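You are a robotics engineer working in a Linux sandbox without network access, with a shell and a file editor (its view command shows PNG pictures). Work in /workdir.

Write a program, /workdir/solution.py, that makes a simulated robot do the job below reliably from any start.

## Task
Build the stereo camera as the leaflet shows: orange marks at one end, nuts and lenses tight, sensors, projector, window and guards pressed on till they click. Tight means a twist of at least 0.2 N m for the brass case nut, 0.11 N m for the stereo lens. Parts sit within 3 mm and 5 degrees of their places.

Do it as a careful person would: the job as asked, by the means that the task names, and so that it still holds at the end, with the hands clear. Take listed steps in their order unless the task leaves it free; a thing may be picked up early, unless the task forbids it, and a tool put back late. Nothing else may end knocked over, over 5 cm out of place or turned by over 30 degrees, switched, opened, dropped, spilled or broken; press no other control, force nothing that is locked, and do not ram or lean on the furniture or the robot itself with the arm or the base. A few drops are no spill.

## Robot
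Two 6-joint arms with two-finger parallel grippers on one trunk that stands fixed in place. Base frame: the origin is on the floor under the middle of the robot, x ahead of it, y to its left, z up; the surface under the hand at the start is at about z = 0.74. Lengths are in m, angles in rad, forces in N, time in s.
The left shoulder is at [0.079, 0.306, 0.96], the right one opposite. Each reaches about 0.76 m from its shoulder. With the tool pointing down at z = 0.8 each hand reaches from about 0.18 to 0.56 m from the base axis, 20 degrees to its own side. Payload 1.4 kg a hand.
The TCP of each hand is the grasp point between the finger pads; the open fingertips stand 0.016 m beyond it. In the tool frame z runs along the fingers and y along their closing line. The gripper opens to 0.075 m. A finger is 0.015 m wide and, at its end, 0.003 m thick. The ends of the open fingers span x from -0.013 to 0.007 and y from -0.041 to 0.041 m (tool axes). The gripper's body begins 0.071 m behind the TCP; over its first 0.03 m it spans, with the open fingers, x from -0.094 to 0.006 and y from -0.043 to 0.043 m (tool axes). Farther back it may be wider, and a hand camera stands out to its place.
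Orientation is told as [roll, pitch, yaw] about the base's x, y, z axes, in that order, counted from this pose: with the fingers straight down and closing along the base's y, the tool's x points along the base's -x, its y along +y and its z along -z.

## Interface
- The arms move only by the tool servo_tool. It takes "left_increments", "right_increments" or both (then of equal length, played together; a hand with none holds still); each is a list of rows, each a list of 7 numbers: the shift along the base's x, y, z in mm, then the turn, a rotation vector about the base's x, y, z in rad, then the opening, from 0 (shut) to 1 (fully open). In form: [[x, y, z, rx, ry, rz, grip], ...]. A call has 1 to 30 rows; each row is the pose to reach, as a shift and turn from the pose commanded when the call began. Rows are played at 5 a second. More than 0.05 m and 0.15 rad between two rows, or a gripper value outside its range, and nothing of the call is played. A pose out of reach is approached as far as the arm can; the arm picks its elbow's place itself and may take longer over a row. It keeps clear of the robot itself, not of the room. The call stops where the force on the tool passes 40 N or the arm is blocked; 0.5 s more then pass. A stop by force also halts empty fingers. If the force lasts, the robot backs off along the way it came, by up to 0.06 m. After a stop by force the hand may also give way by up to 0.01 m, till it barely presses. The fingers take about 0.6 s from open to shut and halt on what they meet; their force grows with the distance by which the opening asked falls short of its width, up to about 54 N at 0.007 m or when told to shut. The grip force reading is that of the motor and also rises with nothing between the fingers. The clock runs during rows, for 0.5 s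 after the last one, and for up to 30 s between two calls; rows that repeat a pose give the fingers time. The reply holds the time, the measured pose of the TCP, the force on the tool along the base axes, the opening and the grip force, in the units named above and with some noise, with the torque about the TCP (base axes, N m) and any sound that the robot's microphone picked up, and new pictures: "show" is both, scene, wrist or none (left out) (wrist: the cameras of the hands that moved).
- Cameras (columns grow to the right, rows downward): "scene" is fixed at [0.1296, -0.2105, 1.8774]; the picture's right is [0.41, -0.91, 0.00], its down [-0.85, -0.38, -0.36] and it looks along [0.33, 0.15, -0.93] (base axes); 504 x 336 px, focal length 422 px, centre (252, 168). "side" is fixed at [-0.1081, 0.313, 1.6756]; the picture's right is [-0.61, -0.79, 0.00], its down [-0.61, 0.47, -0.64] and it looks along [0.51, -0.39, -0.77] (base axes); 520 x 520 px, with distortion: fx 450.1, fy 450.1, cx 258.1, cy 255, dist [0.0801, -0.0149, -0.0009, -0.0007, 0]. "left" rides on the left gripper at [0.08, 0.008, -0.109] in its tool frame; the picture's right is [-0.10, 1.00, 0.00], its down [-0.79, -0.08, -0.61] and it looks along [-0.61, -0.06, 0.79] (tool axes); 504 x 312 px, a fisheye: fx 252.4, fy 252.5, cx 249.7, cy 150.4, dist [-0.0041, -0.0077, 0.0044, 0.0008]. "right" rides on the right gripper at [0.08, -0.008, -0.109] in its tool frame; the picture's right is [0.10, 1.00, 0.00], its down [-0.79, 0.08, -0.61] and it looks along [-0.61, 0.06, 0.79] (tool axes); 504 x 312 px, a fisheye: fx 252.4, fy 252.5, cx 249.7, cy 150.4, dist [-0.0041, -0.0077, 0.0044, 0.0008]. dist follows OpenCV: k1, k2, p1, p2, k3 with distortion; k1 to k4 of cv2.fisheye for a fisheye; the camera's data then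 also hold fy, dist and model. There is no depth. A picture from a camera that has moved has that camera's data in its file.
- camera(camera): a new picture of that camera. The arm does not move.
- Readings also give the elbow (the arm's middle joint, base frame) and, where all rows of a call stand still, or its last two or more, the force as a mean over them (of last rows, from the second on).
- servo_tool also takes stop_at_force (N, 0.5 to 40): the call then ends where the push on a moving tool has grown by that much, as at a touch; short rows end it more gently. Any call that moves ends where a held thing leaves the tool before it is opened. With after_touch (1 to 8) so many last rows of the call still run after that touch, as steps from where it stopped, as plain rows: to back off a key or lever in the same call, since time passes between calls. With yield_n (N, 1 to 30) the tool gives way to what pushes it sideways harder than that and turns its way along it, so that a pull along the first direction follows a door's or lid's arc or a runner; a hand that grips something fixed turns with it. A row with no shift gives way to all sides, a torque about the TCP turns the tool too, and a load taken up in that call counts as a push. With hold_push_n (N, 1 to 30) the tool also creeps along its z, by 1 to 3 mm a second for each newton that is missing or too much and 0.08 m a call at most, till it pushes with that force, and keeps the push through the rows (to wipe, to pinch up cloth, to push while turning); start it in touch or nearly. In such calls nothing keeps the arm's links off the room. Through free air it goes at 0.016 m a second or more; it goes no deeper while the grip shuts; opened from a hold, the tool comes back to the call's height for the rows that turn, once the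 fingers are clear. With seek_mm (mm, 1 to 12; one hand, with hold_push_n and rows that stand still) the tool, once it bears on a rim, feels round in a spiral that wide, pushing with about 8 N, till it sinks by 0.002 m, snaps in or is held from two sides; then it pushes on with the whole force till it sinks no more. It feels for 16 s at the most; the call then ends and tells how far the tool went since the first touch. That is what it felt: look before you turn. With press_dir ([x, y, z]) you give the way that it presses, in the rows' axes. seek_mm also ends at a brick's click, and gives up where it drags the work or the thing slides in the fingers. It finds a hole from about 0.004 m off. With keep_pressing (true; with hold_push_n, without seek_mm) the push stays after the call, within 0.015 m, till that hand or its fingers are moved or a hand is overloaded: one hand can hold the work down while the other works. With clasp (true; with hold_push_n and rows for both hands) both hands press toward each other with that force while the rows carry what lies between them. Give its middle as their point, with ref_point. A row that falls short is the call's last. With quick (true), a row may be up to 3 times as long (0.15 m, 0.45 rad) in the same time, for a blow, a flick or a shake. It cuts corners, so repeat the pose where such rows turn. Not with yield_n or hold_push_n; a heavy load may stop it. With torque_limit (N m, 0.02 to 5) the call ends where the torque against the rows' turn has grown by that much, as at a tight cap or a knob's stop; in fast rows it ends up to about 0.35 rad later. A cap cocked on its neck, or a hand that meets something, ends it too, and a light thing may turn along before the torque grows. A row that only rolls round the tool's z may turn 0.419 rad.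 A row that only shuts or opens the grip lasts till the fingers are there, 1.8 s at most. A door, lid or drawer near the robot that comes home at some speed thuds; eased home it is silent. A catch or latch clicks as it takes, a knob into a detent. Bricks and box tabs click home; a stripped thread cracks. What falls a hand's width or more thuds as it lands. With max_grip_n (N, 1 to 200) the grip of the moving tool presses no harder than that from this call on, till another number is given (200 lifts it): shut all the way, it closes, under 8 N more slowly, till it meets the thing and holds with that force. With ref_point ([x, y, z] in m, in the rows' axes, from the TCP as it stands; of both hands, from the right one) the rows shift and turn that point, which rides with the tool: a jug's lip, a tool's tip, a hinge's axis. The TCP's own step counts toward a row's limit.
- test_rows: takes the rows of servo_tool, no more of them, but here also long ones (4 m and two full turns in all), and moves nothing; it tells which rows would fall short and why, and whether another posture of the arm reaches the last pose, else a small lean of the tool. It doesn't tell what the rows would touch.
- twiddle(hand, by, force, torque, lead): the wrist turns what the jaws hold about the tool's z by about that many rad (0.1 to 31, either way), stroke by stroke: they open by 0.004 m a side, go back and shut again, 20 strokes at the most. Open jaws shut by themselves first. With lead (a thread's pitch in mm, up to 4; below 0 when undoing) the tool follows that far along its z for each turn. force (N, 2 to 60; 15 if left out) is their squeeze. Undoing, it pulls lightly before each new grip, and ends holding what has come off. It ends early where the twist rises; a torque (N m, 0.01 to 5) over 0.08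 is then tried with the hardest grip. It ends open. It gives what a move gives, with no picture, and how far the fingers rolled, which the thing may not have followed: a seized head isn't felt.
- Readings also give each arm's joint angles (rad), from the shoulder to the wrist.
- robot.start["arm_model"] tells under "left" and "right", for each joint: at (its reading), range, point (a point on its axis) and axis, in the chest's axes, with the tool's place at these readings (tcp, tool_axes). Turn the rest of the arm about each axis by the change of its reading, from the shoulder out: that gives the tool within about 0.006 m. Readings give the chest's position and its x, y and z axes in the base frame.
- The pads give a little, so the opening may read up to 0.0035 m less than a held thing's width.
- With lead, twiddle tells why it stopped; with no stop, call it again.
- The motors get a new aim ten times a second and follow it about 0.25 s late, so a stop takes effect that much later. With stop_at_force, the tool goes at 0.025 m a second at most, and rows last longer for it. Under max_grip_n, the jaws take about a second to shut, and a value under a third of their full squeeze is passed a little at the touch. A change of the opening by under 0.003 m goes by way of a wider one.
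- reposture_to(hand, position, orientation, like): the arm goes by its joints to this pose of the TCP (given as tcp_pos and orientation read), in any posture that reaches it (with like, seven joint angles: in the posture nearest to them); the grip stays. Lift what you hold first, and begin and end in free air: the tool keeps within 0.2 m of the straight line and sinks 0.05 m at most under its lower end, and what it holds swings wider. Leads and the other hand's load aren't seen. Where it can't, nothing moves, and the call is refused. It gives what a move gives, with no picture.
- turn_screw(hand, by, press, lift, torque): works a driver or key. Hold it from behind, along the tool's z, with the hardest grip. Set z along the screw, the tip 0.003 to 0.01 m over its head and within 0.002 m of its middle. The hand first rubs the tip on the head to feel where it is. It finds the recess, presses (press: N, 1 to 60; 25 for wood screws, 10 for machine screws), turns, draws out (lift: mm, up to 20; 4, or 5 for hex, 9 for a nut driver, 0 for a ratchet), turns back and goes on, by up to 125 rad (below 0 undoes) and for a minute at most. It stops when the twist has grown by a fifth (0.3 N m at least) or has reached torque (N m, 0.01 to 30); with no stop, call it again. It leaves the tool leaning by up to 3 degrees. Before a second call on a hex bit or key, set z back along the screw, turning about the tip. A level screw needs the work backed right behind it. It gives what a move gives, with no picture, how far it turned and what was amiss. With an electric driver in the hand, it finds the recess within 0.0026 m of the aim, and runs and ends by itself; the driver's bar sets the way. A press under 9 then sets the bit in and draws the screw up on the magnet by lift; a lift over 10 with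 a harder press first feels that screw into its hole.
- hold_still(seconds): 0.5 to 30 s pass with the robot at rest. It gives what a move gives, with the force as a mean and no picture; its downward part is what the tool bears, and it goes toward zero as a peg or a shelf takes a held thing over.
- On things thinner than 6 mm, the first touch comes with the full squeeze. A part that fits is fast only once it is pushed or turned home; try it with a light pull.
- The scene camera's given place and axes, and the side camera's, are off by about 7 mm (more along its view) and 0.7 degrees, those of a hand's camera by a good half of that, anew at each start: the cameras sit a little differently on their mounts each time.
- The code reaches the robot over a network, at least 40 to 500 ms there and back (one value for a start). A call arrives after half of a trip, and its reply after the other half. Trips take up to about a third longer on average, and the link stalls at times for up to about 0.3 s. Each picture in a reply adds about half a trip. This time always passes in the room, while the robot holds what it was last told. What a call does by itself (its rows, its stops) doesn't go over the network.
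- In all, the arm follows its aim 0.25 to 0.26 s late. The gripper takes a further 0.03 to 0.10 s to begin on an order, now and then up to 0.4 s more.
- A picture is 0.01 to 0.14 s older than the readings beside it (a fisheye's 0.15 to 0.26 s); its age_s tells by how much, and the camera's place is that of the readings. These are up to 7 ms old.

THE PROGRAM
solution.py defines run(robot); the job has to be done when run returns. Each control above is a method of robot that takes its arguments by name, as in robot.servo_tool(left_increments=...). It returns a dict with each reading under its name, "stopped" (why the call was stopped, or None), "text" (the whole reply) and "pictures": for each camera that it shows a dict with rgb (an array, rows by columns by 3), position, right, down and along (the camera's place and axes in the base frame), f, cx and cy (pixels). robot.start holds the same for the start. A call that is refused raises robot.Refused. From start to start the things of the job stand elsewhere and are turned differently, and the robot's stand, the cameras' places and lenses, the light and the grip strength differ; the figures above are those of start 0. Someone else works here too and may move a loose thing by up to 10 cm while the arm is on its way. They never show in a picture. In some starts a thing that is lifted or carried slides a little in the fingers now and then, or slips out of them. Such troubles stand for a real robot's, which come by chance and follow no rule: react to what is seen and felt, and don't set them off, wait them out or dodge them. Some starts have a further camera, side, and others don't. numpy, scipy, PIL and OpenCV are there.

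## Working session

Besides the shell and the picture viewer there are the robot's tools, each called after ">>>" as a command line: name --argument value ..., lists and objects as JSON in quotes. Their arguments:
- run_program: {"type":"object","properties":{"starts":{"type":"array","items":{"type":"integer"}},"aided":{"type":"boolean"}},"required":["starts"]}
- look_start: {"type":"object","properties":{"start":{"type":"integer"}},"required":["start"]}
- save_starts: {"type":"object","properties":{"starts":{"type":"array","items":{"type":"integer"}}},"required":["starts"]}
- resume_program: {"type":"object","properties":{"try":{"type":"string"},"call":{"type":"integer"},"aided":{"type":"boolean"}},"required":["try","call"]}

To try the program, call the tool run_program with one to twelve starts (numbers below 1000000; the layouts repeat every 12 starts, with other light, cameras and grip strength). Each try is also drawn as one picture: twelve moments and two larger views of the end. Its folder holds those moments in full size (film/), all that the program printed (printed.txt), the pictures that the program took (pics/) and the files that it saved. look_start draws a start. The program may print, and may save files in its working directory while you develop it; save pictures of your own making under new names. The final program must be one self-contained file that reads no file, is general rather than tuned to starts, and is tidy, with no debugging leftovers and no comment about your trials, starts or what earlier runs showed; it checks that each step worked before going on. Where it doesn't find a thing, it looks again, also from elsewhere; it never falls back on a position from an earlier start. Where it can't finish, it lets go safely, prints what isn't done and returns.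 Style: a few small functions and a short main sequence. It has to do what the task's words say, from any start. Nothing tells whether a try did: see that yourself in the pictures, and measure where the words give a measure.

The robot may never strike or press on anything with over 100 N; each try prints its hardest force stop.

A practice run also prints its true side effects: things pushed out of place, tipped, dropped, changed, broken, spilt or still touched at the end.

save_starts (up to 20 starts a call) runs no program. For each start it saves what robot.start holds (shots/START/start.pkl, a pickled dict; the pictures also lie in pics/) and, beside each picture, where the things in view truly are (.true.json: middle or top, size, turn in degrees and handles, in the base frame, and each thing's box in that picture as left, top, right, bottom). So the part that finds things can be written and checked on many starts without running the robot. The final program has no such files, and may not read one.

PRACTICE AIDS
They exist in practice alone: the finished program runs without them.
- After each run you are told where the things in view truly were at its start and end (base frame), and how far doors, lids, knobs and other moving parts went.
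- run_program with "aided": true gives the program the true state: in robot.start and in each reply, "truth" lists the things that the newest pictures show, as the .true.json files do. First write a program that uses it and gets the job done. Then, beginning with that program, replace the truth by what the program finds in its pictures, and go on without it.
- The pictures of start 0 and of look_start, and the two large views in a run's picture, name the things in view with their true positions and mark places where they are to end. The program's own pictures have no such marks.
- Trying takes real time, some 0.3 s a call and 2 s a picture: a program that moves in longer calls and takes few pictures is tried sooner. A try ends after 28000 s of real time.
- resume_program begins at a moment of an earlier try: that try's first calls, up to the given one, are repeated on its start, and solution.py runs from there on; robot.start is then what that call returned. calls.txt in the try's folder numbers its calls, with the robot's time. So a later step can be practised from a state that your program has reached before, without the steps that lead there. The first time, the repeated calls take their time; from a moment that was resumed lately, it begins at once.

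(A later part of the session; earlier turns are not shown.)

```bash
cd /workdir; ls; ls dev dev/src; wc -l dev/src/*.py; ls runs | tail -20
```

```text
dev
pics
runs
shots
solution.py
start0
view
dev:
ba.py
ba2.py
calls.py
core.py
dbg.py
e0.py
e1.py
e2.py
e3.py
e4.py
e5.py
e6.py
e7.py
e8.py
fit.py
k0.py
kin.py
layout0.pkl
layout1.pkl
layout10.pkl
layout11.pkl
layout2.pkl
layout3.pkl
layout4.pkl
layout5.pkl
layout6.pkl
layout7.pkl
layout8.pkl
layout9.pkl
lg.sh
mk.sh
mock.py
models.py
mont.py
src
src_v1
src_v2
sub.py
t1.py
t10.py
t11.py
t12.py
t13.py
t14.py
t15.py
t16.py
t2.py
t20.py
t21.py
t22.py
t23.py
t24.py
t25.py
t26.py
t27.py
t28.py
t29.py
t3.py
t30.py
t4.py
t5.py
t6.py
t7.py
t8.py
t9.py
x1.py
x2.py
x3.py
x4.py
xlib.py

dev/src:
a_geometry.py
b_shapes.py
c_vision.py
d_belief.py
e_arm.py
e_find.py
f_plan.py
g_cell.py
h_job.py
  153 dev/src/a_geometry.py
  143 dev/src/b_shapes.py
  178 dev/src/c_vision.py
  203 dev/src/d_belief.py
  158 dev/src/e_arm.py
  121 dev/src/e_find.py
  143 dev/src/f_plan.py
  203 dev/src/g_cell.py
  317 dev/src/h_job.py
 1619 total
016_start44
016_start45
016_start46
016_start47
017_start48
017_start49
017_start50
017_start55
018_start60
018_start61
018_start62
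018_start63
018_start64
018_start65
018_start66
018_start67
018_start68
018_start69
018_start70
018_start71
```

```bash
cd /workdir; cat dev/src/a_geometry.py dev/src/b_shapes.py
```

```text
"""Builds the stereo camera of the leaflet with two soft arms, guided by their hand cameras."""
import collections
import contextlib
import itertools
import math

import cv2
import numpy as np
from scipy.linalg import block_diag
from scipy.spatial.transform import Rotation

MM = 0.001
TABLE_Z = 0.74
SIDE = {"left": 1, "right": -1}
UP = np.array([0.0, 0.0, 1.0])
FULL_OPENING = 0.075


class Trouble(Exception):
    """Something didn't work out; another try may mend it."""


class Moved(Trouble):
    """Things don't lie as they were believed to."""


class Slipped(Trouble):
    """A held part has left the fingers."""


# ---------------------------------------------------------------- poses

def rotation(vector):
    return cv2.Rodrigues(np.asarray(vector, float))[0]


def rotation_vector(R):
    return Rotation.from_matrix(R).as_rotvec()


def pose(R, position):
    T = np.eye(4)
    T[:3, :3], T[:3, 3] = R, position
    return T


def upright(position, yaw=0.0):
    return pose(rotation(UP * yaw), position)


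def shifted(T, shift):
    T = T.copy()
    T[..., :3, 3] += shift
    return T


def inverse(T):
    return pose(T[:3, :3].T, -T[:3, :3].T @ T[:3, 3])


def apply(T, points):
    return np.asarray(points) @ T[:3, :3].T + T[:3, 3]


def twist(step):
    return pose(rotation(step[3:]), step[:3])


def untwist(T):
    return np.r_[T[:3, 3], rotation_vector(T[:3, :3])]


def adjoint(T):
    """Carries a small motion (shift, turn) from T's own frame to the outer one."""
    R = T[:3, :3]
    return np.block([[R, np.cross(T[:3, 3], R.T).T], [np.zeros((3, 3)), R]])


def yaw_of(T):
    return math.atan2(T[1, 0], T[0, 0])


def lean_of(T):
    return math.acos(np.clip(T[2, 2], -1, 1))


def wrapped(angle, period=2 * math.pi):
    return (angle + period / 2) % period - period / 2


def tool_pose(position, yaw, tilt):
    """Fingers down, then tilted away from the hand camera about their level closing line."""
    yaw, tilt = np.broadcast_arrays(yaw, tilt)
    c, s, ct, st = np.cos(yaw), np.sin(yaw), np.cos(tilt), np.sin(tilt)
    T = np.zeros(yaw.shape + (4, 4))
    T[..., :3, 0] = np.stack([-c * ct, -s * ct, -st], -1)
    T[..., :3, 1] = np.stack([-s, c, 0 * c], -1)
    T[..., :3, 2] = np.stack([c * st, s * st, -ct], -1)
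    T[..., 3, 3] = 1
    return shifted(T, position)


# ---------------------------------------------------------------- the arms' kinematics

JOINT_LOW = np.array([-2.56, -1.51, 0.33, -1.51, 0.06, -2.03])
JOINT_HIGH = np.array([3.0, 2.04, 3.03, 1.51, 3.08, 2.03])
JOINT_MARGIN = np.array([0.1, 0.1, 0, 0.16, 0.1, 0.1])  # by this much a joint may meet its end before it reads so
JOINT_HOME = np.array([0, 0, 1, 1, 1, 0]) * math.pi / 2
JOINT_POINTS = np.array([[0, 0, 0], [20, 0, 0], [20, 0, 264], [265, 0, 324], [265, 0, 250], [265, 0, 250]]) * MM
UPPER_ARM, FOREARM, STRAIGHT_ELBOW = 0.264, math.hypot(0.245, 0.06), math.atan2(0.06, 0.245)
TOOL_DOWN = np.diag([-1.0, 1.0, -1.0])


def shoulder(hand):
    return np.array([0.06, 0.3 * SIDE[hand], 0.96])


def bearing(hand, position):
    """The direction in which the arm reaches out to a position."""
    offset = position - shoulder(hand)
    return math.atan2(offset[1], offset[0])


def forward(hand, joints):
    """The tool's pose, and the small motion that each joint gives it."""
    side = SIDE[hand]
    axes = np.array([[0, 0, -side], [0, 1, 0], [0, 1, 0], [0, 1, 0], [side, 0, 0], [0, 0, side]], float)
    T, points, turned_axes = upright(shoulder(hand)), [], []
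    for point, axis, angle in zip(JOINT_POINTS, axes, joints - JOINT_HOME):
        points.append(apply(T, point))
        turned_axes.append(T[:3, :3] @ axis)
        R = rotation(axis * angle)
        T = T @ pose(R, point - R @ point)
    return T @ pose(TOOL_DOWN, [0.221, 0, 0.0837]), np.hstack([np.cross(points, turned_axes), turned_axes]).T


def backward(hand, T):
    """Joint angles for one or many tool poses; the elbow is straight where they lie too far."""
    side, x, z = SIDE[hand], T[..., :3, 0], T[..., :3, 2]
    wrist = T[..., :3, 3] - 0.1663 * z - 0.044 * x - shoulder(hand)
    swing = np.arctan2(wrist[..., 1], wrist[..., 0])
    c, s = np.cos(swing), np.sin(swing)
    tilt = np.arctan2(z[..., 0] * c + z[..., 1] * s, -z[..., 2])
    out = wrist[..., 0] * c + wrist[..., 1] * s - 0.02 - 0.074 * np.sin(tilt)
    up = wrist[..., 2] + 0.074 * np.cos(tilt)
    cosine = (out ** 2 + up ** 2 - UPPER_ARM ** 2 - FOREARM ** 2) / (2 * UPPER_ARM * FOREARM)
    bend = np.arccos(np.clip(cosine, -1, 1))
    lift = np.arctan2(out, up) - np.arctan2(FOREARM * np.sin(bend), UPPER_ARM + FOREARM * np.cos(bend))
    elbow = bend + STRAIGHT_ELBOW
    sway = math.pi / 2 + side * np.arcsin(np.clip(z[..., 1] * c - z[..., 0] * s, -1, 1))
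    sway_axis = np.stack([c * np.cos(tilt), s * np.cos(tilt), np.sin(tilt)], -1)
    roll = side * np.arctan2((np.cross(sway_axis, x) * z).sum(-1), -(sway_axis * x).sum(-1))
    return np.stack([-side * swing, lift, elbow, math.pi - tilt - lift - elbow, sway, roll], -1)


# ---------------------------------------------------------------- what the things look like

TABLE_GREY, BEIGE, BLACK, LILAC = (165, 165, 165), (215, 212, 200), (45, 45, 48), (135, 135, 165)
ORANGE, GREEN, BLUE, RED = (225, 110, 50), (45, 110, 60), (20, 70, 140), (205, 40, 35)
GOLD, CREAM, STEEL, WHITE = (200, 160, 55), (205, 198, 175), (180, 180, 180), (200, 200, 195)
STUD_X, LENS_X, SINK_X = 116, 62, 30


def box(x, y, half_x, half_y, bottom, top, colour, edges="tbs"):
    """Sizes in mm; edges names those worth looking for: top, bottom, sides."""
    return False, (x, y, half_x, half_y, bottom, top), colour, edges


def cylinder(x, radius, bottom, top, colour, edges="tbs"):
    return True, (x, 0, radius, radius, bottom, top), colour, edges


def disc(x, radius, height, colour):
    return cylinder(x, radius, height, height + 0.05, colour, "t")


class Model:
    """A thing as upright boxes and cylinders, with the origin in the middle of its foot."""

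    def __init__(self, *shapes):
        rounds, sizes, colours, self.edge_kinds = zip(*shapes)
        self.round, self.colour = np.array(rounds), np.array(colours, float)
        self.middle, self.half, self.heights = np.split(np.array(sizes) * MM, 3, axis=1)
        self.extent = (np.abs(self.middle) + self.half).max(0)
        self.height = self.heights.max()
        self.radius = math.hypot(*self.extent, self.height / 2)
        self.rims = [self._rim(i) for i in range(len(shapes))]
        self.outline = np.array([[*point, z] for (rim, _), heights in zip(self.rims, self.heights) for point in rim[::4] for z in heights])
        self.footprint = np.array(list(itertools.product(*(np.linspace(-e, e, int(e / 0.006) + 2) for e in self.extent), [MM])))

    def _rim(self, i):
        half = self.half[i]
        if self.round[i]:
            angles = np.linspace(0, 2 * math.pi, max(16, int(half[0] * 4700)), endpoint=False)
            c, s = np.cos(angles), np.sin(angles)
            return self.middle[i] + half * np.c_[c, s], np.c_[-s, c]
        points, directions = [], []
        for along, sign in itertools.product(np.eye(2), (-1, 1)):
            length = half @ along
            steps = np.linspace(-1, 1, int(np.clip(length / MM, 3, 60))) * max(length - 1.5 * MM, length / 2)
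            points.append(self.middle[i] + np.outer(steps, along) + sign * half * (1 - along))
            directions.append(np.tile(along, (len(steps), 1)))
        return np.vstack(points), np.vstack(directions)

    def _posts(self, i, eye):
        if not self.round[i]:
            return self.middle[i] + self.half[i] * np.array([[1, 1], [1, -1], [-1, 1], [-1, -1]])
        x, y = eye[:2] - self.middle[i]
        angles = math.atan2(y, x) + np.array([1, -1]) * math.acos(min(1, self.half[i, 0] / math.hypot(x, y, 1e-9)))
        return self.middle[i] + self.half[i] * np.c_[np.cos(angles), np.sin(angles)]

    def edges(self, eye):
        """Points on the edges, the edges' directions and the shapes that they belong to."""
        rows = []
        for i, (kinds, (bottom, top), (rim, along)) in enumerate(zip(self.edge_kinds, self.heights, self.rims)):
            ones = np.ones(len(rim))
            rows += [np.c_[rim, z * ones, along, 0 * ones, i * ones] for k, z in (("t", top), ("b", bottom)) if k in kinds]
            if "s" in kinds:
                levels = np.linspace(bottom, top, max(2, int((top - bottom) * 750)) + 2)[1:-1]
                rows.append([[*post, z, *UP, i] for post in self._posts(i, eye) for z in levels])
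        rows = np.vstack(rows)
        return rows[:, :3], rows[:, 3:6], rows[:, 6].astype(int)

    def cast(self, eye, rays):
        """For each ray the depth (9 for a miss), the shape, whether on its side, and the colour hit."""
        rays = np.where(np.abs(rays) < 1e-9, 1e-9, rays)
        low, high = ((z - eye[2]) / rays[:, 2:] for z in self.heights.T)
        offset = self.middle - eye[:2]
        (mid_x, span_x), (mid_y, span_y) = (
            (offset[:, k] / rays[:, k, None], self.half[:, k] / np.abs(rays[:, k, None])) for k in (0, 1))
        flat, toward = (rays[:, :2] ** 2).sum(1, keepdims=True), rays[:, :2] @ offset.T
        square = toward ** 2 - flat * ((offset ** 2).sum(1) - self.half[:, 0] ** 2)
        root = np.sqrt(np.maximum(square, 0))
        enter = np.where(self.round, np.where(square > 0, (toward - root) / flat, 9), np.maximum(mid_x - span_x, mid_y - span_y))
        leave = np.where(self.round, (toward + root) / flat, np.minimum(mid_x + span_x, mid_y + span_y))
        depth = np.maximum(enter, np.minimum(low, high))
        depth = np.where((depth > 0) & (depth <= np.minimum(leave, np.maximum(low, high))), depth, 9)
        first = np.arange(len(rays)), depth.argmin(1)
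        hit = depth[first] < 9
        on_side = hit & (enter[first] == depth[first])
        colour = np.where(hit[:, None], self.colour[first[1]] * np.where(on_side, 0.7, 1)[:, None], TABLE_GREY)
        return depth[first], np.where(hit, first[1], -1), on_side, colour

    def distance(self, points):
        """How far points lie from the thing; below zero inside it."""
        offset = np.abs(points[..., None, :2] - self.middle)
        beside = np.where(self.round, np.hypot(offset[..., 0], offset[..., 1]) - self.half[:, 0], (offset - self.half).max(-1))
        z = points[..., None, 2]
        return np.maximum(beside, np.maximum(z - self.heights[:, 1], self.heights[:, 0] - z)).min(-1)


ENDS = (-1, 1)
LONG_KINDS = ("plate", "shell", "board")
CORNERS = list(itertools.product(ENDS, ENDS))
MODELS = {
    "plate": Model(
        box(0, 0, 153.6, 39.5, 0, 6, BEIGE, "t"), box(0, 0, 132, 28, 6, 14.3, BLACK),
        box(0, 0, 94.8, 13.75, 14.3, 17.3, LILAC, "t"), box(-105.1, 0, 6.75, 23.8, 14.3, 14.5, ORANGE, "t"),
        *[cylinder(e * STUD_X, 6.6, 14.3, 17.1, STEEL, "t") for e in ENDS],
        *[cylinder(e * STUD_X, 3, 17.1, 60, (130, 130, 130), "s") for e in ENDS],
        *[box(e * 123.5, f * 32.3, 9, 3.3, 6, 12.2, BEIGE, "t") for e, f in CORNERS],
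        *[box(e * 136.4, f * 26, 3.3, 9.6, 6, 12.2, BEIGE, "t") for e, f in CORNERS]),
    "board": Model(
        box(0, 0, 125, 22, 0, 2, GREEN), box(-102.8, 0, 6.4, 22, 2, 2.1, ORANGE, "t"), box(0, 0, 7.6, 7.6, 2, 7.3, CREAM),
        *[disc(e * STUD_X, 3.5, 2, TABLE_GREY) for e in ENDS],
        *[box(e * LENS_X, 0, 5.6, 5.6, 2, 7.3, CREAM) for e in ENDS],
        *[box(e * SINK_X, 0, 7.8, 14, 2, 18, (125, 125, 128), "bs") for e in ENDS]),
    "shell": Model(
        box(0, 0, 132, 28, 0, 30.5, BLUE), box(-96.5, 0, 6.4, 24.7, 30.5, 30.7, ORANGE, "t"), disc(0, 9.7, 30.5, (20, 30, 45)),
        *[disc(e * STUD_X, 3.9, 30.5, (10, 25, 50)) for e in ENDS],
        *[cylinder(e * LENS_X, 17.4, 30.5, 38, STEEL, "t") for e in ENDS],
        *[disc(e * LENS_X, 12.9, 38, (50, 60, 80)) for e in ENDS]),
    "sensor": Model(
        box(0, 0, 13.8, 13.8, 0, 14.5, BLACK), box(0, 0, 8.9, 8.9, 14.5, 16.1, GOLD, "t"),
        box(0, 0, 6.5, 6.5, 16.1, 16.2, (70, 135, 140), "t")),
    "projector": Model(cylinder(0, 14.3, 0, 16.1, RED), cylinder(0, 8.2, 16.1, 18.7, RED, "t"), disc(0, 5.9, 19.1, (60, 60, 60))),
    "spacer": Model(cylinder(0, 6.9, 0, 20.9, WHITE), disc(0, 3.6, 20.9, (70, 68, 60))),
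    "nut": Model(cylinder(0, 11.8, 5.3, 14.7, GOLD), cylinder(0, 8.3, 0, 5.3, GOLD, "bs"), disc(0, 3.2, 14.7, (90, 65, 15))),
    "window": Model(cylinder(0, 14, 4.8, 16, BLACK), cylinder(0, 8.7, 0, 4.8, BLACK, "bs"), disc(0, 13, 16.8, (130, 90, 95))),
    "lens": Model(cylinder(0, 15, 5.7, 39, BLACK), cylinder(0, 11.5, 0, 5.7, (110, 110, 110), "bs"), disc(0, 13.8, 39.5, (95, 95, 105))),
    "guard": Model(
        cylinder(0, 21, 0, 45.2, (200, 200, 200), "bs"), cylinder(0, 21, 45.2, 47.9, (55, 55, 55), "tb"),
        disc(0, 14.5, 48.1, (100, 100, 100))),
}

# One finger's outline in the tool frame, y counted from its pad: down the outer side, round the tip, up the inner side.
FINGER = np.array([
    [6.6, 16.5, -32.8], [6.7, 10.2, -17.7], [6.6, 7.5, -10.7], [6.6, 4.7, 5.4], [6.8, 2.6, 16], [6, 0, 16],
    [-4.1, 0, 15.8], [-15.1, 0, 4.4], [-24.9, 0.5, -6.5], [-44.6, 1.8, -28.3]]) * MM
PAD = np.array([-2.5, 0, 10]) * MM  # where the pads bear
FINGER_ROOT = np.array([[-90, 2, -71], [6.6, 0, -75], [6.6, 30, -75], [6.6, 29, -58]]) * MM


def on_both_fingers(points, opening):
    one = points + [0, opening / 2, 0]
    return np.stack([one, one * [1, -1, 1]])
```

```bash
cd /workdir; cat dev/src/c_vision.py dev/src/d_belief.py
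```

```text
# ---------------------------------------------------------------- pictures

# Edge points of a model, their pixels and normals, the colour step across them, and whether that may be reversed.
Edges = collections.namedtuple("Edges", "points pixels normals contrast either_way")


class Picture:
    """One picture with its lens, and a mask of where the hand's own fingers are in the way."""

    def __init__(self, data, camera):
        self.rgb, self.camera, self.lens = data["rgb"], camera, data.get("dist")
        self.fisheye = data.get("model") == "fisheye"
        self.focal, self.centre = np.array([data["f"], data.get("fy", data["f"])]), np.array([data["cx"], data["cy"]])
        self.light = cv2.GaussianBlur((self.rgb / np.float32(160)) ** 2, (0, 0), 0.6)
        self.hidden = np.zeros(self.rgb.shape[:2], np.uint8)

    def _spread(self, value):
        """The lens's radial distortion at an angle (fisheye) or a radius."""
        k, square = self.lens, value ** 2
        if k is None:
            return 1.0
        return 1 + square * (k[0] + square * (k[1] + square * (k[2] + square * k[3] if self.fisheye else k[4])))

    def project(self, points):
        """Pixels of points that are given in the camera's frame."""
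        radius = np.hypot(points[..., :1], points[..., 1:2]) + 1e-12
        angle = np.arctan2(radius, points[..., 2:])
        value = angle if self.fisheye else np.tan(np.minimum(angle, 1.0))
        return points[..., :2] / radius * value * self._spread(value) * self.focal + self.centre

    def rays(self, pixels):
        flat = (np.asarray(pixels, float) - self.centre) / self.focal
        value = radius = np.linalg.norm(flat, axis=-1, keepdims=True) + 1e-12
        for _ in range(5):
            value = radius / self._spread(value)
        angle = value if self.fisheye else np.arctan(value)
        return np.concatenate([flat / radius * np.sin(angle), np.cos(angle)], -1)

    def hide_fingers(self, opening):
        tool = inverse(self.camera.local)
        for outline in on_both_fingers(np.vstack([FINGER, FINGER_ROOT]), opening):
            ring = np.linspace(outline, np.roll(outline, 1, 0), 6).reshape(-1, 3)
            cv2.fillConvexPoly(self.hidden, cv2.convexHull(self.project(apply(tool, ring)).round().astype(np.int32)), 1)
        self.hidden[235:, 130:370] = 1
        self.hidden = cv2.dilate(self.hidden, np.ones((5, 5)))

    def shows(self, pixels):
        rows, columns = self.hidden.shape
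        x, y = pixels.round().astype(int).T
        inside = (x > 3) & (x < columns - 4) & (y > 3) & (y < rows - 4)
        return inside & (self.hidden[y * inside, x * inside] == 0)

    def normals(self, T, points, directions):
        pixels = self.project(apply(T, points))
        along = self.project(apply(T, points + directions * 1e-4)) - pixels
        return pixels, along[:, ::-1] * [-1, 1] / (np.linalg.norm(along, axis=1, keepdims=True) + 1e-12)

    def sensitivity(self, T, points):
        """The points' pixels, and how these move with a small motion of the thing at T."""
        pixels = self.project(apply(T, points))
        return pixels, np.stack([self.project(apply(T @ twist(e * 1e-5), points)) - pixels for e in np.eye(6)], -1) / 1e-5

    def find_edges(self, edges, reach):
        """Along each normal, the offset and strength of the nearest step of the expected colour."""
        steps = np.arange(-reach - 1, reach + 1.01, 0.5)
        places = (edges.pixels[:, None] + steps[:, None] * edges.normals[:, None]).astype(np.float32)
        profile = cv2.remap(self.light, places, None, cv2.INTER_CUBIC, borderMode=cv2.BORDER_REPLICATE)
        profile = 80 * (profile * edges.contrast[:, None] / np.sqrt(np.abs(profile.mean((1, 2), keepdims=True)) + 0.02)).sum(2)
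        slope, steps = profile[:, 2:] - profile[:, :-2], steps[2:-2]
        slope[edges.either_way] = np.abs(slope[edges.either_way])
        before, here, after = slope[:, :-2], slope[:, 1:-1], slope[:, 2:]
        merit = np.where((here >= before) & (here > after) & (here > 4), np.sqrt(np.abs(here)) * np.exp(-(steps / reach) ** 2), 0)
        best = np.arange(len(merit)), merit.argmax(1)
        fraction = (before - after)[best] / np.minimum((before - 2 * here + after)[best], -1e-6)
        return steps[best[1]] + np.clip(fraction / 4, -0.5, 0.5), here[best] * (merit[best] > 0)

    def search(self, edges, reach, turns):
        """The edges' pixels after the shift and turn that lay them best on the picture."""
        _, pixels, normals, contrast, either_way = edges
        smooth = cv2.GaussianBlur(self.rgb.astype(np.float32), (0, 0), 1.2)
        gradient = np.stack([cv2.Sobel(smooth, -1, 1, 0, scale=1 / 8), cv2.Sobel(smooth, -1, 0, 1, scale=1 / 8)], 2)
        gradient[self.hidden > 0] = 0
        some = np.linspace(0, len(pixels) - 1, min(len(pixels), 200)).astype(int)
        grid = np.arange(-reach, reach + 0.1, 2)
        shifts, middle = np.stack(np.meshgrid(grid, grid), -1).reshape(-1, 1, 2), pixels.mean(0)
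        best_score, best = -1, pixels
        for turn in turns:
            R = rotation(UP * turn)[:2, :2]
            turned, across = (pixels - middle) @ R.T + middle, normals[some] @ R.T
            x, y = np.moveaxis((turned[some] + shifts).round().astype(int).clip(0, np.array(smooth.shape[1::-1]) - 1), -1, 0)
            gx, gy = np.einsum("snkc,nc->ksn", gradient[y, x], contrast[some].astype(np.float32))
            edge = gx * across[:, 0] + gy * across[:, 1]
            edge = np.maximum(np.where(either_way[some], np.abs(edge), edge) - np.abs(gx * across[:, 1] - gy * across[:, 0]), 0)
            scores = (edge / (edge + 6)).mean(1)
            if scores.max() > best_score:
                best_score, best = scores.max(), turned + shifts[scores.argmax()]
        return best


def visible_edges(picture, model, T, others):
    """The model's edges that show with some contrast when it is at T in the camera's frame."""
    eye = inverse(T)[:3, 3]
    points, directions, owners = model.edges(eye)
    pixels, normals = picture.normals(T, points, directions)
    points, pixels, normals, owners = (a[picture.shows(pixels)] for a in (points, pixels, normals, owners))
    rays = picture.rays(pixels + np.array([-0.15, 0.15, -1.6, 1.6])[:, None, None] * normals).reshape(-1, 3) @ T[:3, :3]
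    depth, shape, on_side, colour = model.cast(eye, rays)
    for other, relative in others:
        other_depth, _, _, other_colour = other.cast(apply(relative, eye), rays @ relative[:3, :3].T)
        nearer = other_depth < depth
        depth[nearer], shape[nearer], on_side[nearer], colour[nearer] = other_depth[nearer], -1, False, other_colour[nearer]
    depth, shape, on_side, colour = (a.reshape(4, len(points), *a.shape[1:]) for a in (depth, shape, on_side, colour))
    step = colour[1] - colour[0]
    size = np.linalg.norm(step, axis=1)
    keep = ((size > 30) & (shape[:2] == owners).any(0)
            & (depth[:2].min(0) > np.linalg.norm(points - eye, axis=1) - 2 * MM)
            & (np.linalg.norm(colour[2:] - colour[:2], axis=2).max(0) < 0.35 * size))
    hue = step[keep] - 0.5 * step[keep].mean(1, keepdims=True)
    return Edges(points[keep], pixels[keep], normals[keep], hue / np.linalg.norm(hue, axis=1, keepdims=True), size[keep] < 100)


def finger_edges(picture, opening, T):
    """The same for the two dark fingers of the hand that carries the camera."""
    counts = [10, 10, 8, 8, 3, 4, 6, 8, 10]
    outline = np.vstack([np.linspace(a, b, n + 2)[1:-1] for a, b, n in zip(FINGER, FINGER[1:], counts)])
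    directions = on_both_fingers(np.repeat(np.diff(FINGER, axis=0), counts, 0), 0) * [[[1]], [[-1]]]
    points = on_both_fingers(outline, opening).reshape(-1, 3)
    pixels, normals = picture.normals(T, points, directions.reshape(-1, 3))
    return Edges(points, pixels, normals, np.full(points.shape, 3 ** -0.5), np.zeros(len(points), bool))


class Match:
    """Lays a thing's edges on a picture, starting from an expected pose in the camera with this covariance."""

    def __init__(self, picture, edges_at, expected, covariance):
        self.picture, self.edges_at, self.expected, self.prior = picture, edges_at, expected, np.linalg.inv(covariance)
        self.T, self.count, self.score = expected, 0, 0.0
        edges = edges_at(expected)
        points, pixels = edges[:2]
        self.in_view = len(points)
        if self.in_view < 12:
            return
        motion = picture.sensitivity(expected, points)[1]
        doubt, twisting = (np.sqrt(np.einsum("nki,ij,nkj->n", m, covariance, m).mean()) for m in (motion, motion - motion.mean(0)))
        if doubt > 2.5:
            turn = min(0.1, 1.5 * twisting / np.linalg.norm(pixels.std(0)))
            turns = np.linspace(-turn, turn, 1 + 2 * min(3, int(turn * pixels.std(0).max() / 1.5))) * (turn * pixels.std(0).max() > 1.5)
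            self._shift_onto(points, picture.search(edges, min(2 * round(doubt + 1), 40), turns))
        for reach in (4, 3, 2, 1.5, 1.5)[0 if doubt > 2.5 else 1:]:
            self._snap(reach)

    def _solve(self, motion, misses, weights):
        self.information, pull = (motion.T * weights) @ motion, (motion.T * weights) @ misses
        step = np.linalg.solve(self.information + self.prior, pull - self.prior @ untwist(inverse(self.expected) @ self.T))
        self.T, self.pull = self.T @ twist(step), pull - self.information @ step

    def _shift_onto(self, points, targets):
        for _ in range(2):
            pixels, motion = self.picture.sensitivity(self.T, points)
            self._solve(motion.reshape(-1, 6), (targets - pixels).ravel(), 2 / len(points))

    def _snap(self, reach):
        edges = self.edges_at(self.T)
        points, pixels, normals = edges[:3]
        if len(points) < 12:
            self.count, self.score = 0, 0.0
            return
        offsets, strength = self.picture.find_edges(edges, reach)
        targets = pixels + offsets[:, None] * normals
        for _ in range(3):
            pixels, motion = self.picture.sensitivity(self.T, points)
            misses = ((targets - pixels) * normals).sum(1)
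            weights = 4 * strength / (strength + 10) / (1 + (misses / (0.3 * reach)) ** 2) ** (1 if reach > 2 else 2)
            self._solve((motion * normals[:, :, None]).sum(1), misses, weights)
        self.pixels, self.agrees = pixels, (strength > 0) & (np.abs(misses) < 0.8)
        self.count, self.score = self.agrees.sum(), self.agrees.mean()


# ---------------------------------------------------------------- what is believed, and how surely

def spread(shift, turn, frame=np.eye(4)):
    """The covariance of a pose, from deviations in mm and mrad along and about the axes of a frame."""
    root = adjoint(frame) * np.r_[np.broadcast_to(shift, 3), np.broadcast_to(turn, 3)] * MM
    return root @ root.T


def on_table(shift, turn, T):
    """The same for a thing that can only slide and turn on the table."""
    return spread([shift, shift, 0.05], [0.2, 0.2, turn], pose(T[:3, :3].T, np.zeros(3)))


class Belief:
    """One Kalman filter over the arms' errors and the poses of the cameras and things."""

    def __init__(self):
        self.members, self.covariance = [], np.zeros((0, 0))

    def add(self, member, doubt):
        size = len(self.covariance)
        self.members.append(member)
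        self.covariance = block_diag(self.covariance, doubt)
        return np.arange(size, len(self.covariance))

    def remove(self, member):
        self.members.remove(member)
        self.covariance = np.delete(np.delete(self.covariance, member.span, 0), member.span, 1)
        for other in self.members:
            other.span = other.span - len(member.span) * (other.span > member.span[0])

    def loosen(self, span, doubt):
        self.covariance[np.ix_(span, span)] += doubt

    def rewrite(self, span, rows):
        """Makes these errors the given linear function of all errors."""
        self.covariance[span] = rows @ self.covariance
        self.covariance[:, span] = self.covariance @ rows.T

    def learn(self, rows, information, evidence):
        """Takes in a measurement of rows @ errors, given in information form."""
        linked = self.covariance @ rows.T
        gain = linked @ np.linalg.inv(np.eye(len(rows)) + information @ rows @ linked)
        self.covariance -= gain @ information @ linked.T
        self.covariance = (self.covariance + self.covariance.T) / 2
        for member in self.members:
            member.correct(gain[member.span] @ evidence)

    def rows(self, frame):
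        """How the errors move a frame, as a small motion in the base frame."""
        rows = np.zeros((6, len(self.covariance)))
        while frame is not None:
            rows[:, frame.span] = frame.sensitivity()
            frame = frame.parent
        return rows

    def relative_rows(self, frame, seen_from):
        return adjoint(inverse(frame.pose)) @ (self.rows(frame) - self.rows(seen_from))


class Thing:
    """A frame that stands on the table (no parent) or rides on a hand or on another thing."""

    def __init__(self, belief, kind, parent, local, doubt):
        self.belief, self.kind, self.model, self.parent, self.local = belief, kind, MODELS.get(kind), parent, local
        self.span = belief.add(self, doubt)

    @property
    def pose(self):
        return self.local if self.parent is None else self.parent.pose @ self.local

    @property
    def position(self):
        return self.pose[:3, 3]

    @property
    def slack(self):
        """How the thing may have moved unnoticed: slid between the pads, or nudged on the table."""
        if isinstance(self.parent, Linkage) and self.model:
            return spread([4, 0.2, 4], [5, 100, 5], inverse(self.local) @ upright(PAD))
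        return on_table(3, 30, self.pose) * (self.parent is None and self.kind != "plate")

    def sensitivity(self):
        return adjoint(self.pose)

    def correct(self, error):
        self.local = self.local @ twist(error)

    def loosen(self, doubt):
        self.belief.loosen(self.span, doubt)

    def put(self, parent, local, doubt):
        """Forgets where the thing was."""
        self.belief.rewrite(self.span, np.zeros((6, len(self.belief.covariance))))
        self.parent, self.local = parent, local
        self.loosen(doubt)

    def hand_to(self, parent):
        """From now on the thing rides on this parent, from where it is."""
        self.belief.rewrite(self.span, self.belief.relative_rows(self, parent))
        self.parent, self.local = parent, self.pose if parent is None else inverse(parent.pose) @ self.pose


class Linkage:
    """Where an arm's tool truly is. Each joint has an offset, sag, backlash, give under load and a drifting rest,
    and the whole arm sits a little twisted on its shoulder."""

    parent = None
    USUAL_POSTURE = np.array([0, 1.2, 1.0, 0.7, 1.57, 0])
    DRIFT = spread(0.7, 2.5)

    def __init__(self, belief, hand, joints):
        self.belief, self.hand, self.joints = belief, hand, joints
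        self.errors, self.last_way, self.strain = np.zeros((6, 6)), np.zeros(6), np.zeros(6)
        self.errors[3] = -0.06
        self.span = belief.add(self, block_diag(spread([20, 30, 30], 45), spread([2, 5, 5], 6), spread([2, 1, 1], 2),
                                                spread(40, 40), self.DRIFT, spread(10, 20)))
        self.correct(np.zeros(36))

    def _factors(self, joints, strain):
        return 1, joints - self.USUAL_POSTURE, self.last_way, strain, 1

    def _joint_error(self, joints, strain=0):
        return sum(error * factor for error, factor in zip(self.errors, self._factors(joints, strain)))

    def correct(self, error):
        self.errors = self.errors + error.reshape(6, 6)
        mount = upright(shoulder(self.hand))
        self.base = mount @ twist(self.errors[5]) @ inverse(mount)
        tool, self.motions = forward(self.hand, self.joints + self._joint_error(self.joints, self.strain))
        self.pose = self.base @ tool

    def sensitivity(self):
        motions = adjoint(self.base) @ self.motions
        return np.hstack([motions * factor for factor in self._factors(self.joints, self.strain)]
                         + [adjoint(self.base @ upright(shoulder(self.hand)))])

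    def read(self, joints, strain):
        change, self.joints, self.strain = joints - self.joints, joints, strain
        self.last_way = np.clip(self.last_way + change / 0.004, -1, 1)
        kept, span = math.exp(-np.linalg.norm(change) / 0.6), self.span[24:30]
        self.belief.rewrite(span, kept * np.eye(len(self.belief.covariance))[span])
        self.belief.loosen(span, self.DRIFT * (1 - kept ** 2))
        self.errors[4] *= kept
        self.correct(np.zeros(36))

    def doubt(self):
        self.belief.loosen(self.span[24:30], 16 * self.DRIFT)

    def joints_for(self, T):
        """The readings at which the tool truly has one or many poses."""
        joints = backward(self.hand, inverse(self.base) @ T)
        return joints - self._joint_error(joints)


def overlap(camera, a, b):
    """Whether two things may cover each other in the camera's view."""
    views = [apply(t.pose, UP * t.model.height / 2) - camera.position for t in (a, b)]
    distances = np.linalg.norm(views, axis=1)
    widths = np.arcsin(np.minimum(1, np.array([a.model.radius, b.model.radius]) / distances))
    return math.acos(np.clip(views[0] @ views[1] / distances.prod(), -1, 1)) < widths.sum()


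def picture_bias(match, size):
    """Covariance of the error that blur and an imperfect model leave in the fitted pose of a thing of this size."""
    eye = inverse(match.T)[:3, 3]
    pixel = np.linalg.norm(eye) / match.picture.focal[0]
    covariance = np.diag(np.repeat([0.2 * pixel, 0.3 * pixel / size], 3) ** 2)
    covariance[:3, :3] += np.outer(eye, eye) * (0.3 * pixel / size) ** 2
    return covariance


def believe(match, thing, bias=None):
    """Takes a match in. Where it is too far off for the belief, the thing is taken to have moved within its slack."""
    belief, camera = thing.belief, match.picture.camera
    if bias is None:
        bias = picture_bias(match, thing.model.extent[0] * (0.7 if thing.parent is camera.parent and thing.kind not in LONG_KINDS else 2))
    rows, miss = belief.relative_rows(thing, camera), untwist(inverse(thing.pose) @ camera.pose @ match.T)
    damping = np.linalg.inv(np.eye(6) + match.information @ (bias + np.eye(6) * (0.05 * np.linalg.norm(miss[:3])) ** 2))
    information, evidence = damping @ match.information, damping @ (match.pull + match.information @ miss)
    expected = rows @ belief.covariance @ rows.T + 1e-12 * np.eye(6)
    unmoved, moved = (evidence @ np.linalg.solve(np.linalg.inv(doubt) + information, evidence) for doubt in (expected, expected + thing.slack))
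    if moved - unmoved > 20:
        thing.loosen(thing.slack)
    belief.learn(rows, information, evidence)


def recognise(picture, thing, things):
    """Looks for a thing where it is believed to be, and learns from it. Returns None if it is out of view."""
    belief, world = thing.belief, thing.pose
    T, rows = inverse(picture.camera.pose) @ world, belief.relative_rows(thing, picture.camera)
    others = [(other.model, inverse(other.pose) @ world) for other in things
              if other is not thing and overlap(picture.camera, thing, other)]
    covariance = 3 * rows @ belief.covariance @ rows.T + spread(0.3, 2) + thing.slack
    match = Match(picture, lambda at: visible_edges(picture, thing.model, at, others), T, covariance)
    if match.in_view < 20:
        return None
    if match.score > 0.55 and match.count >= 18:
        believe(match, thing)
        return True
    return False
```

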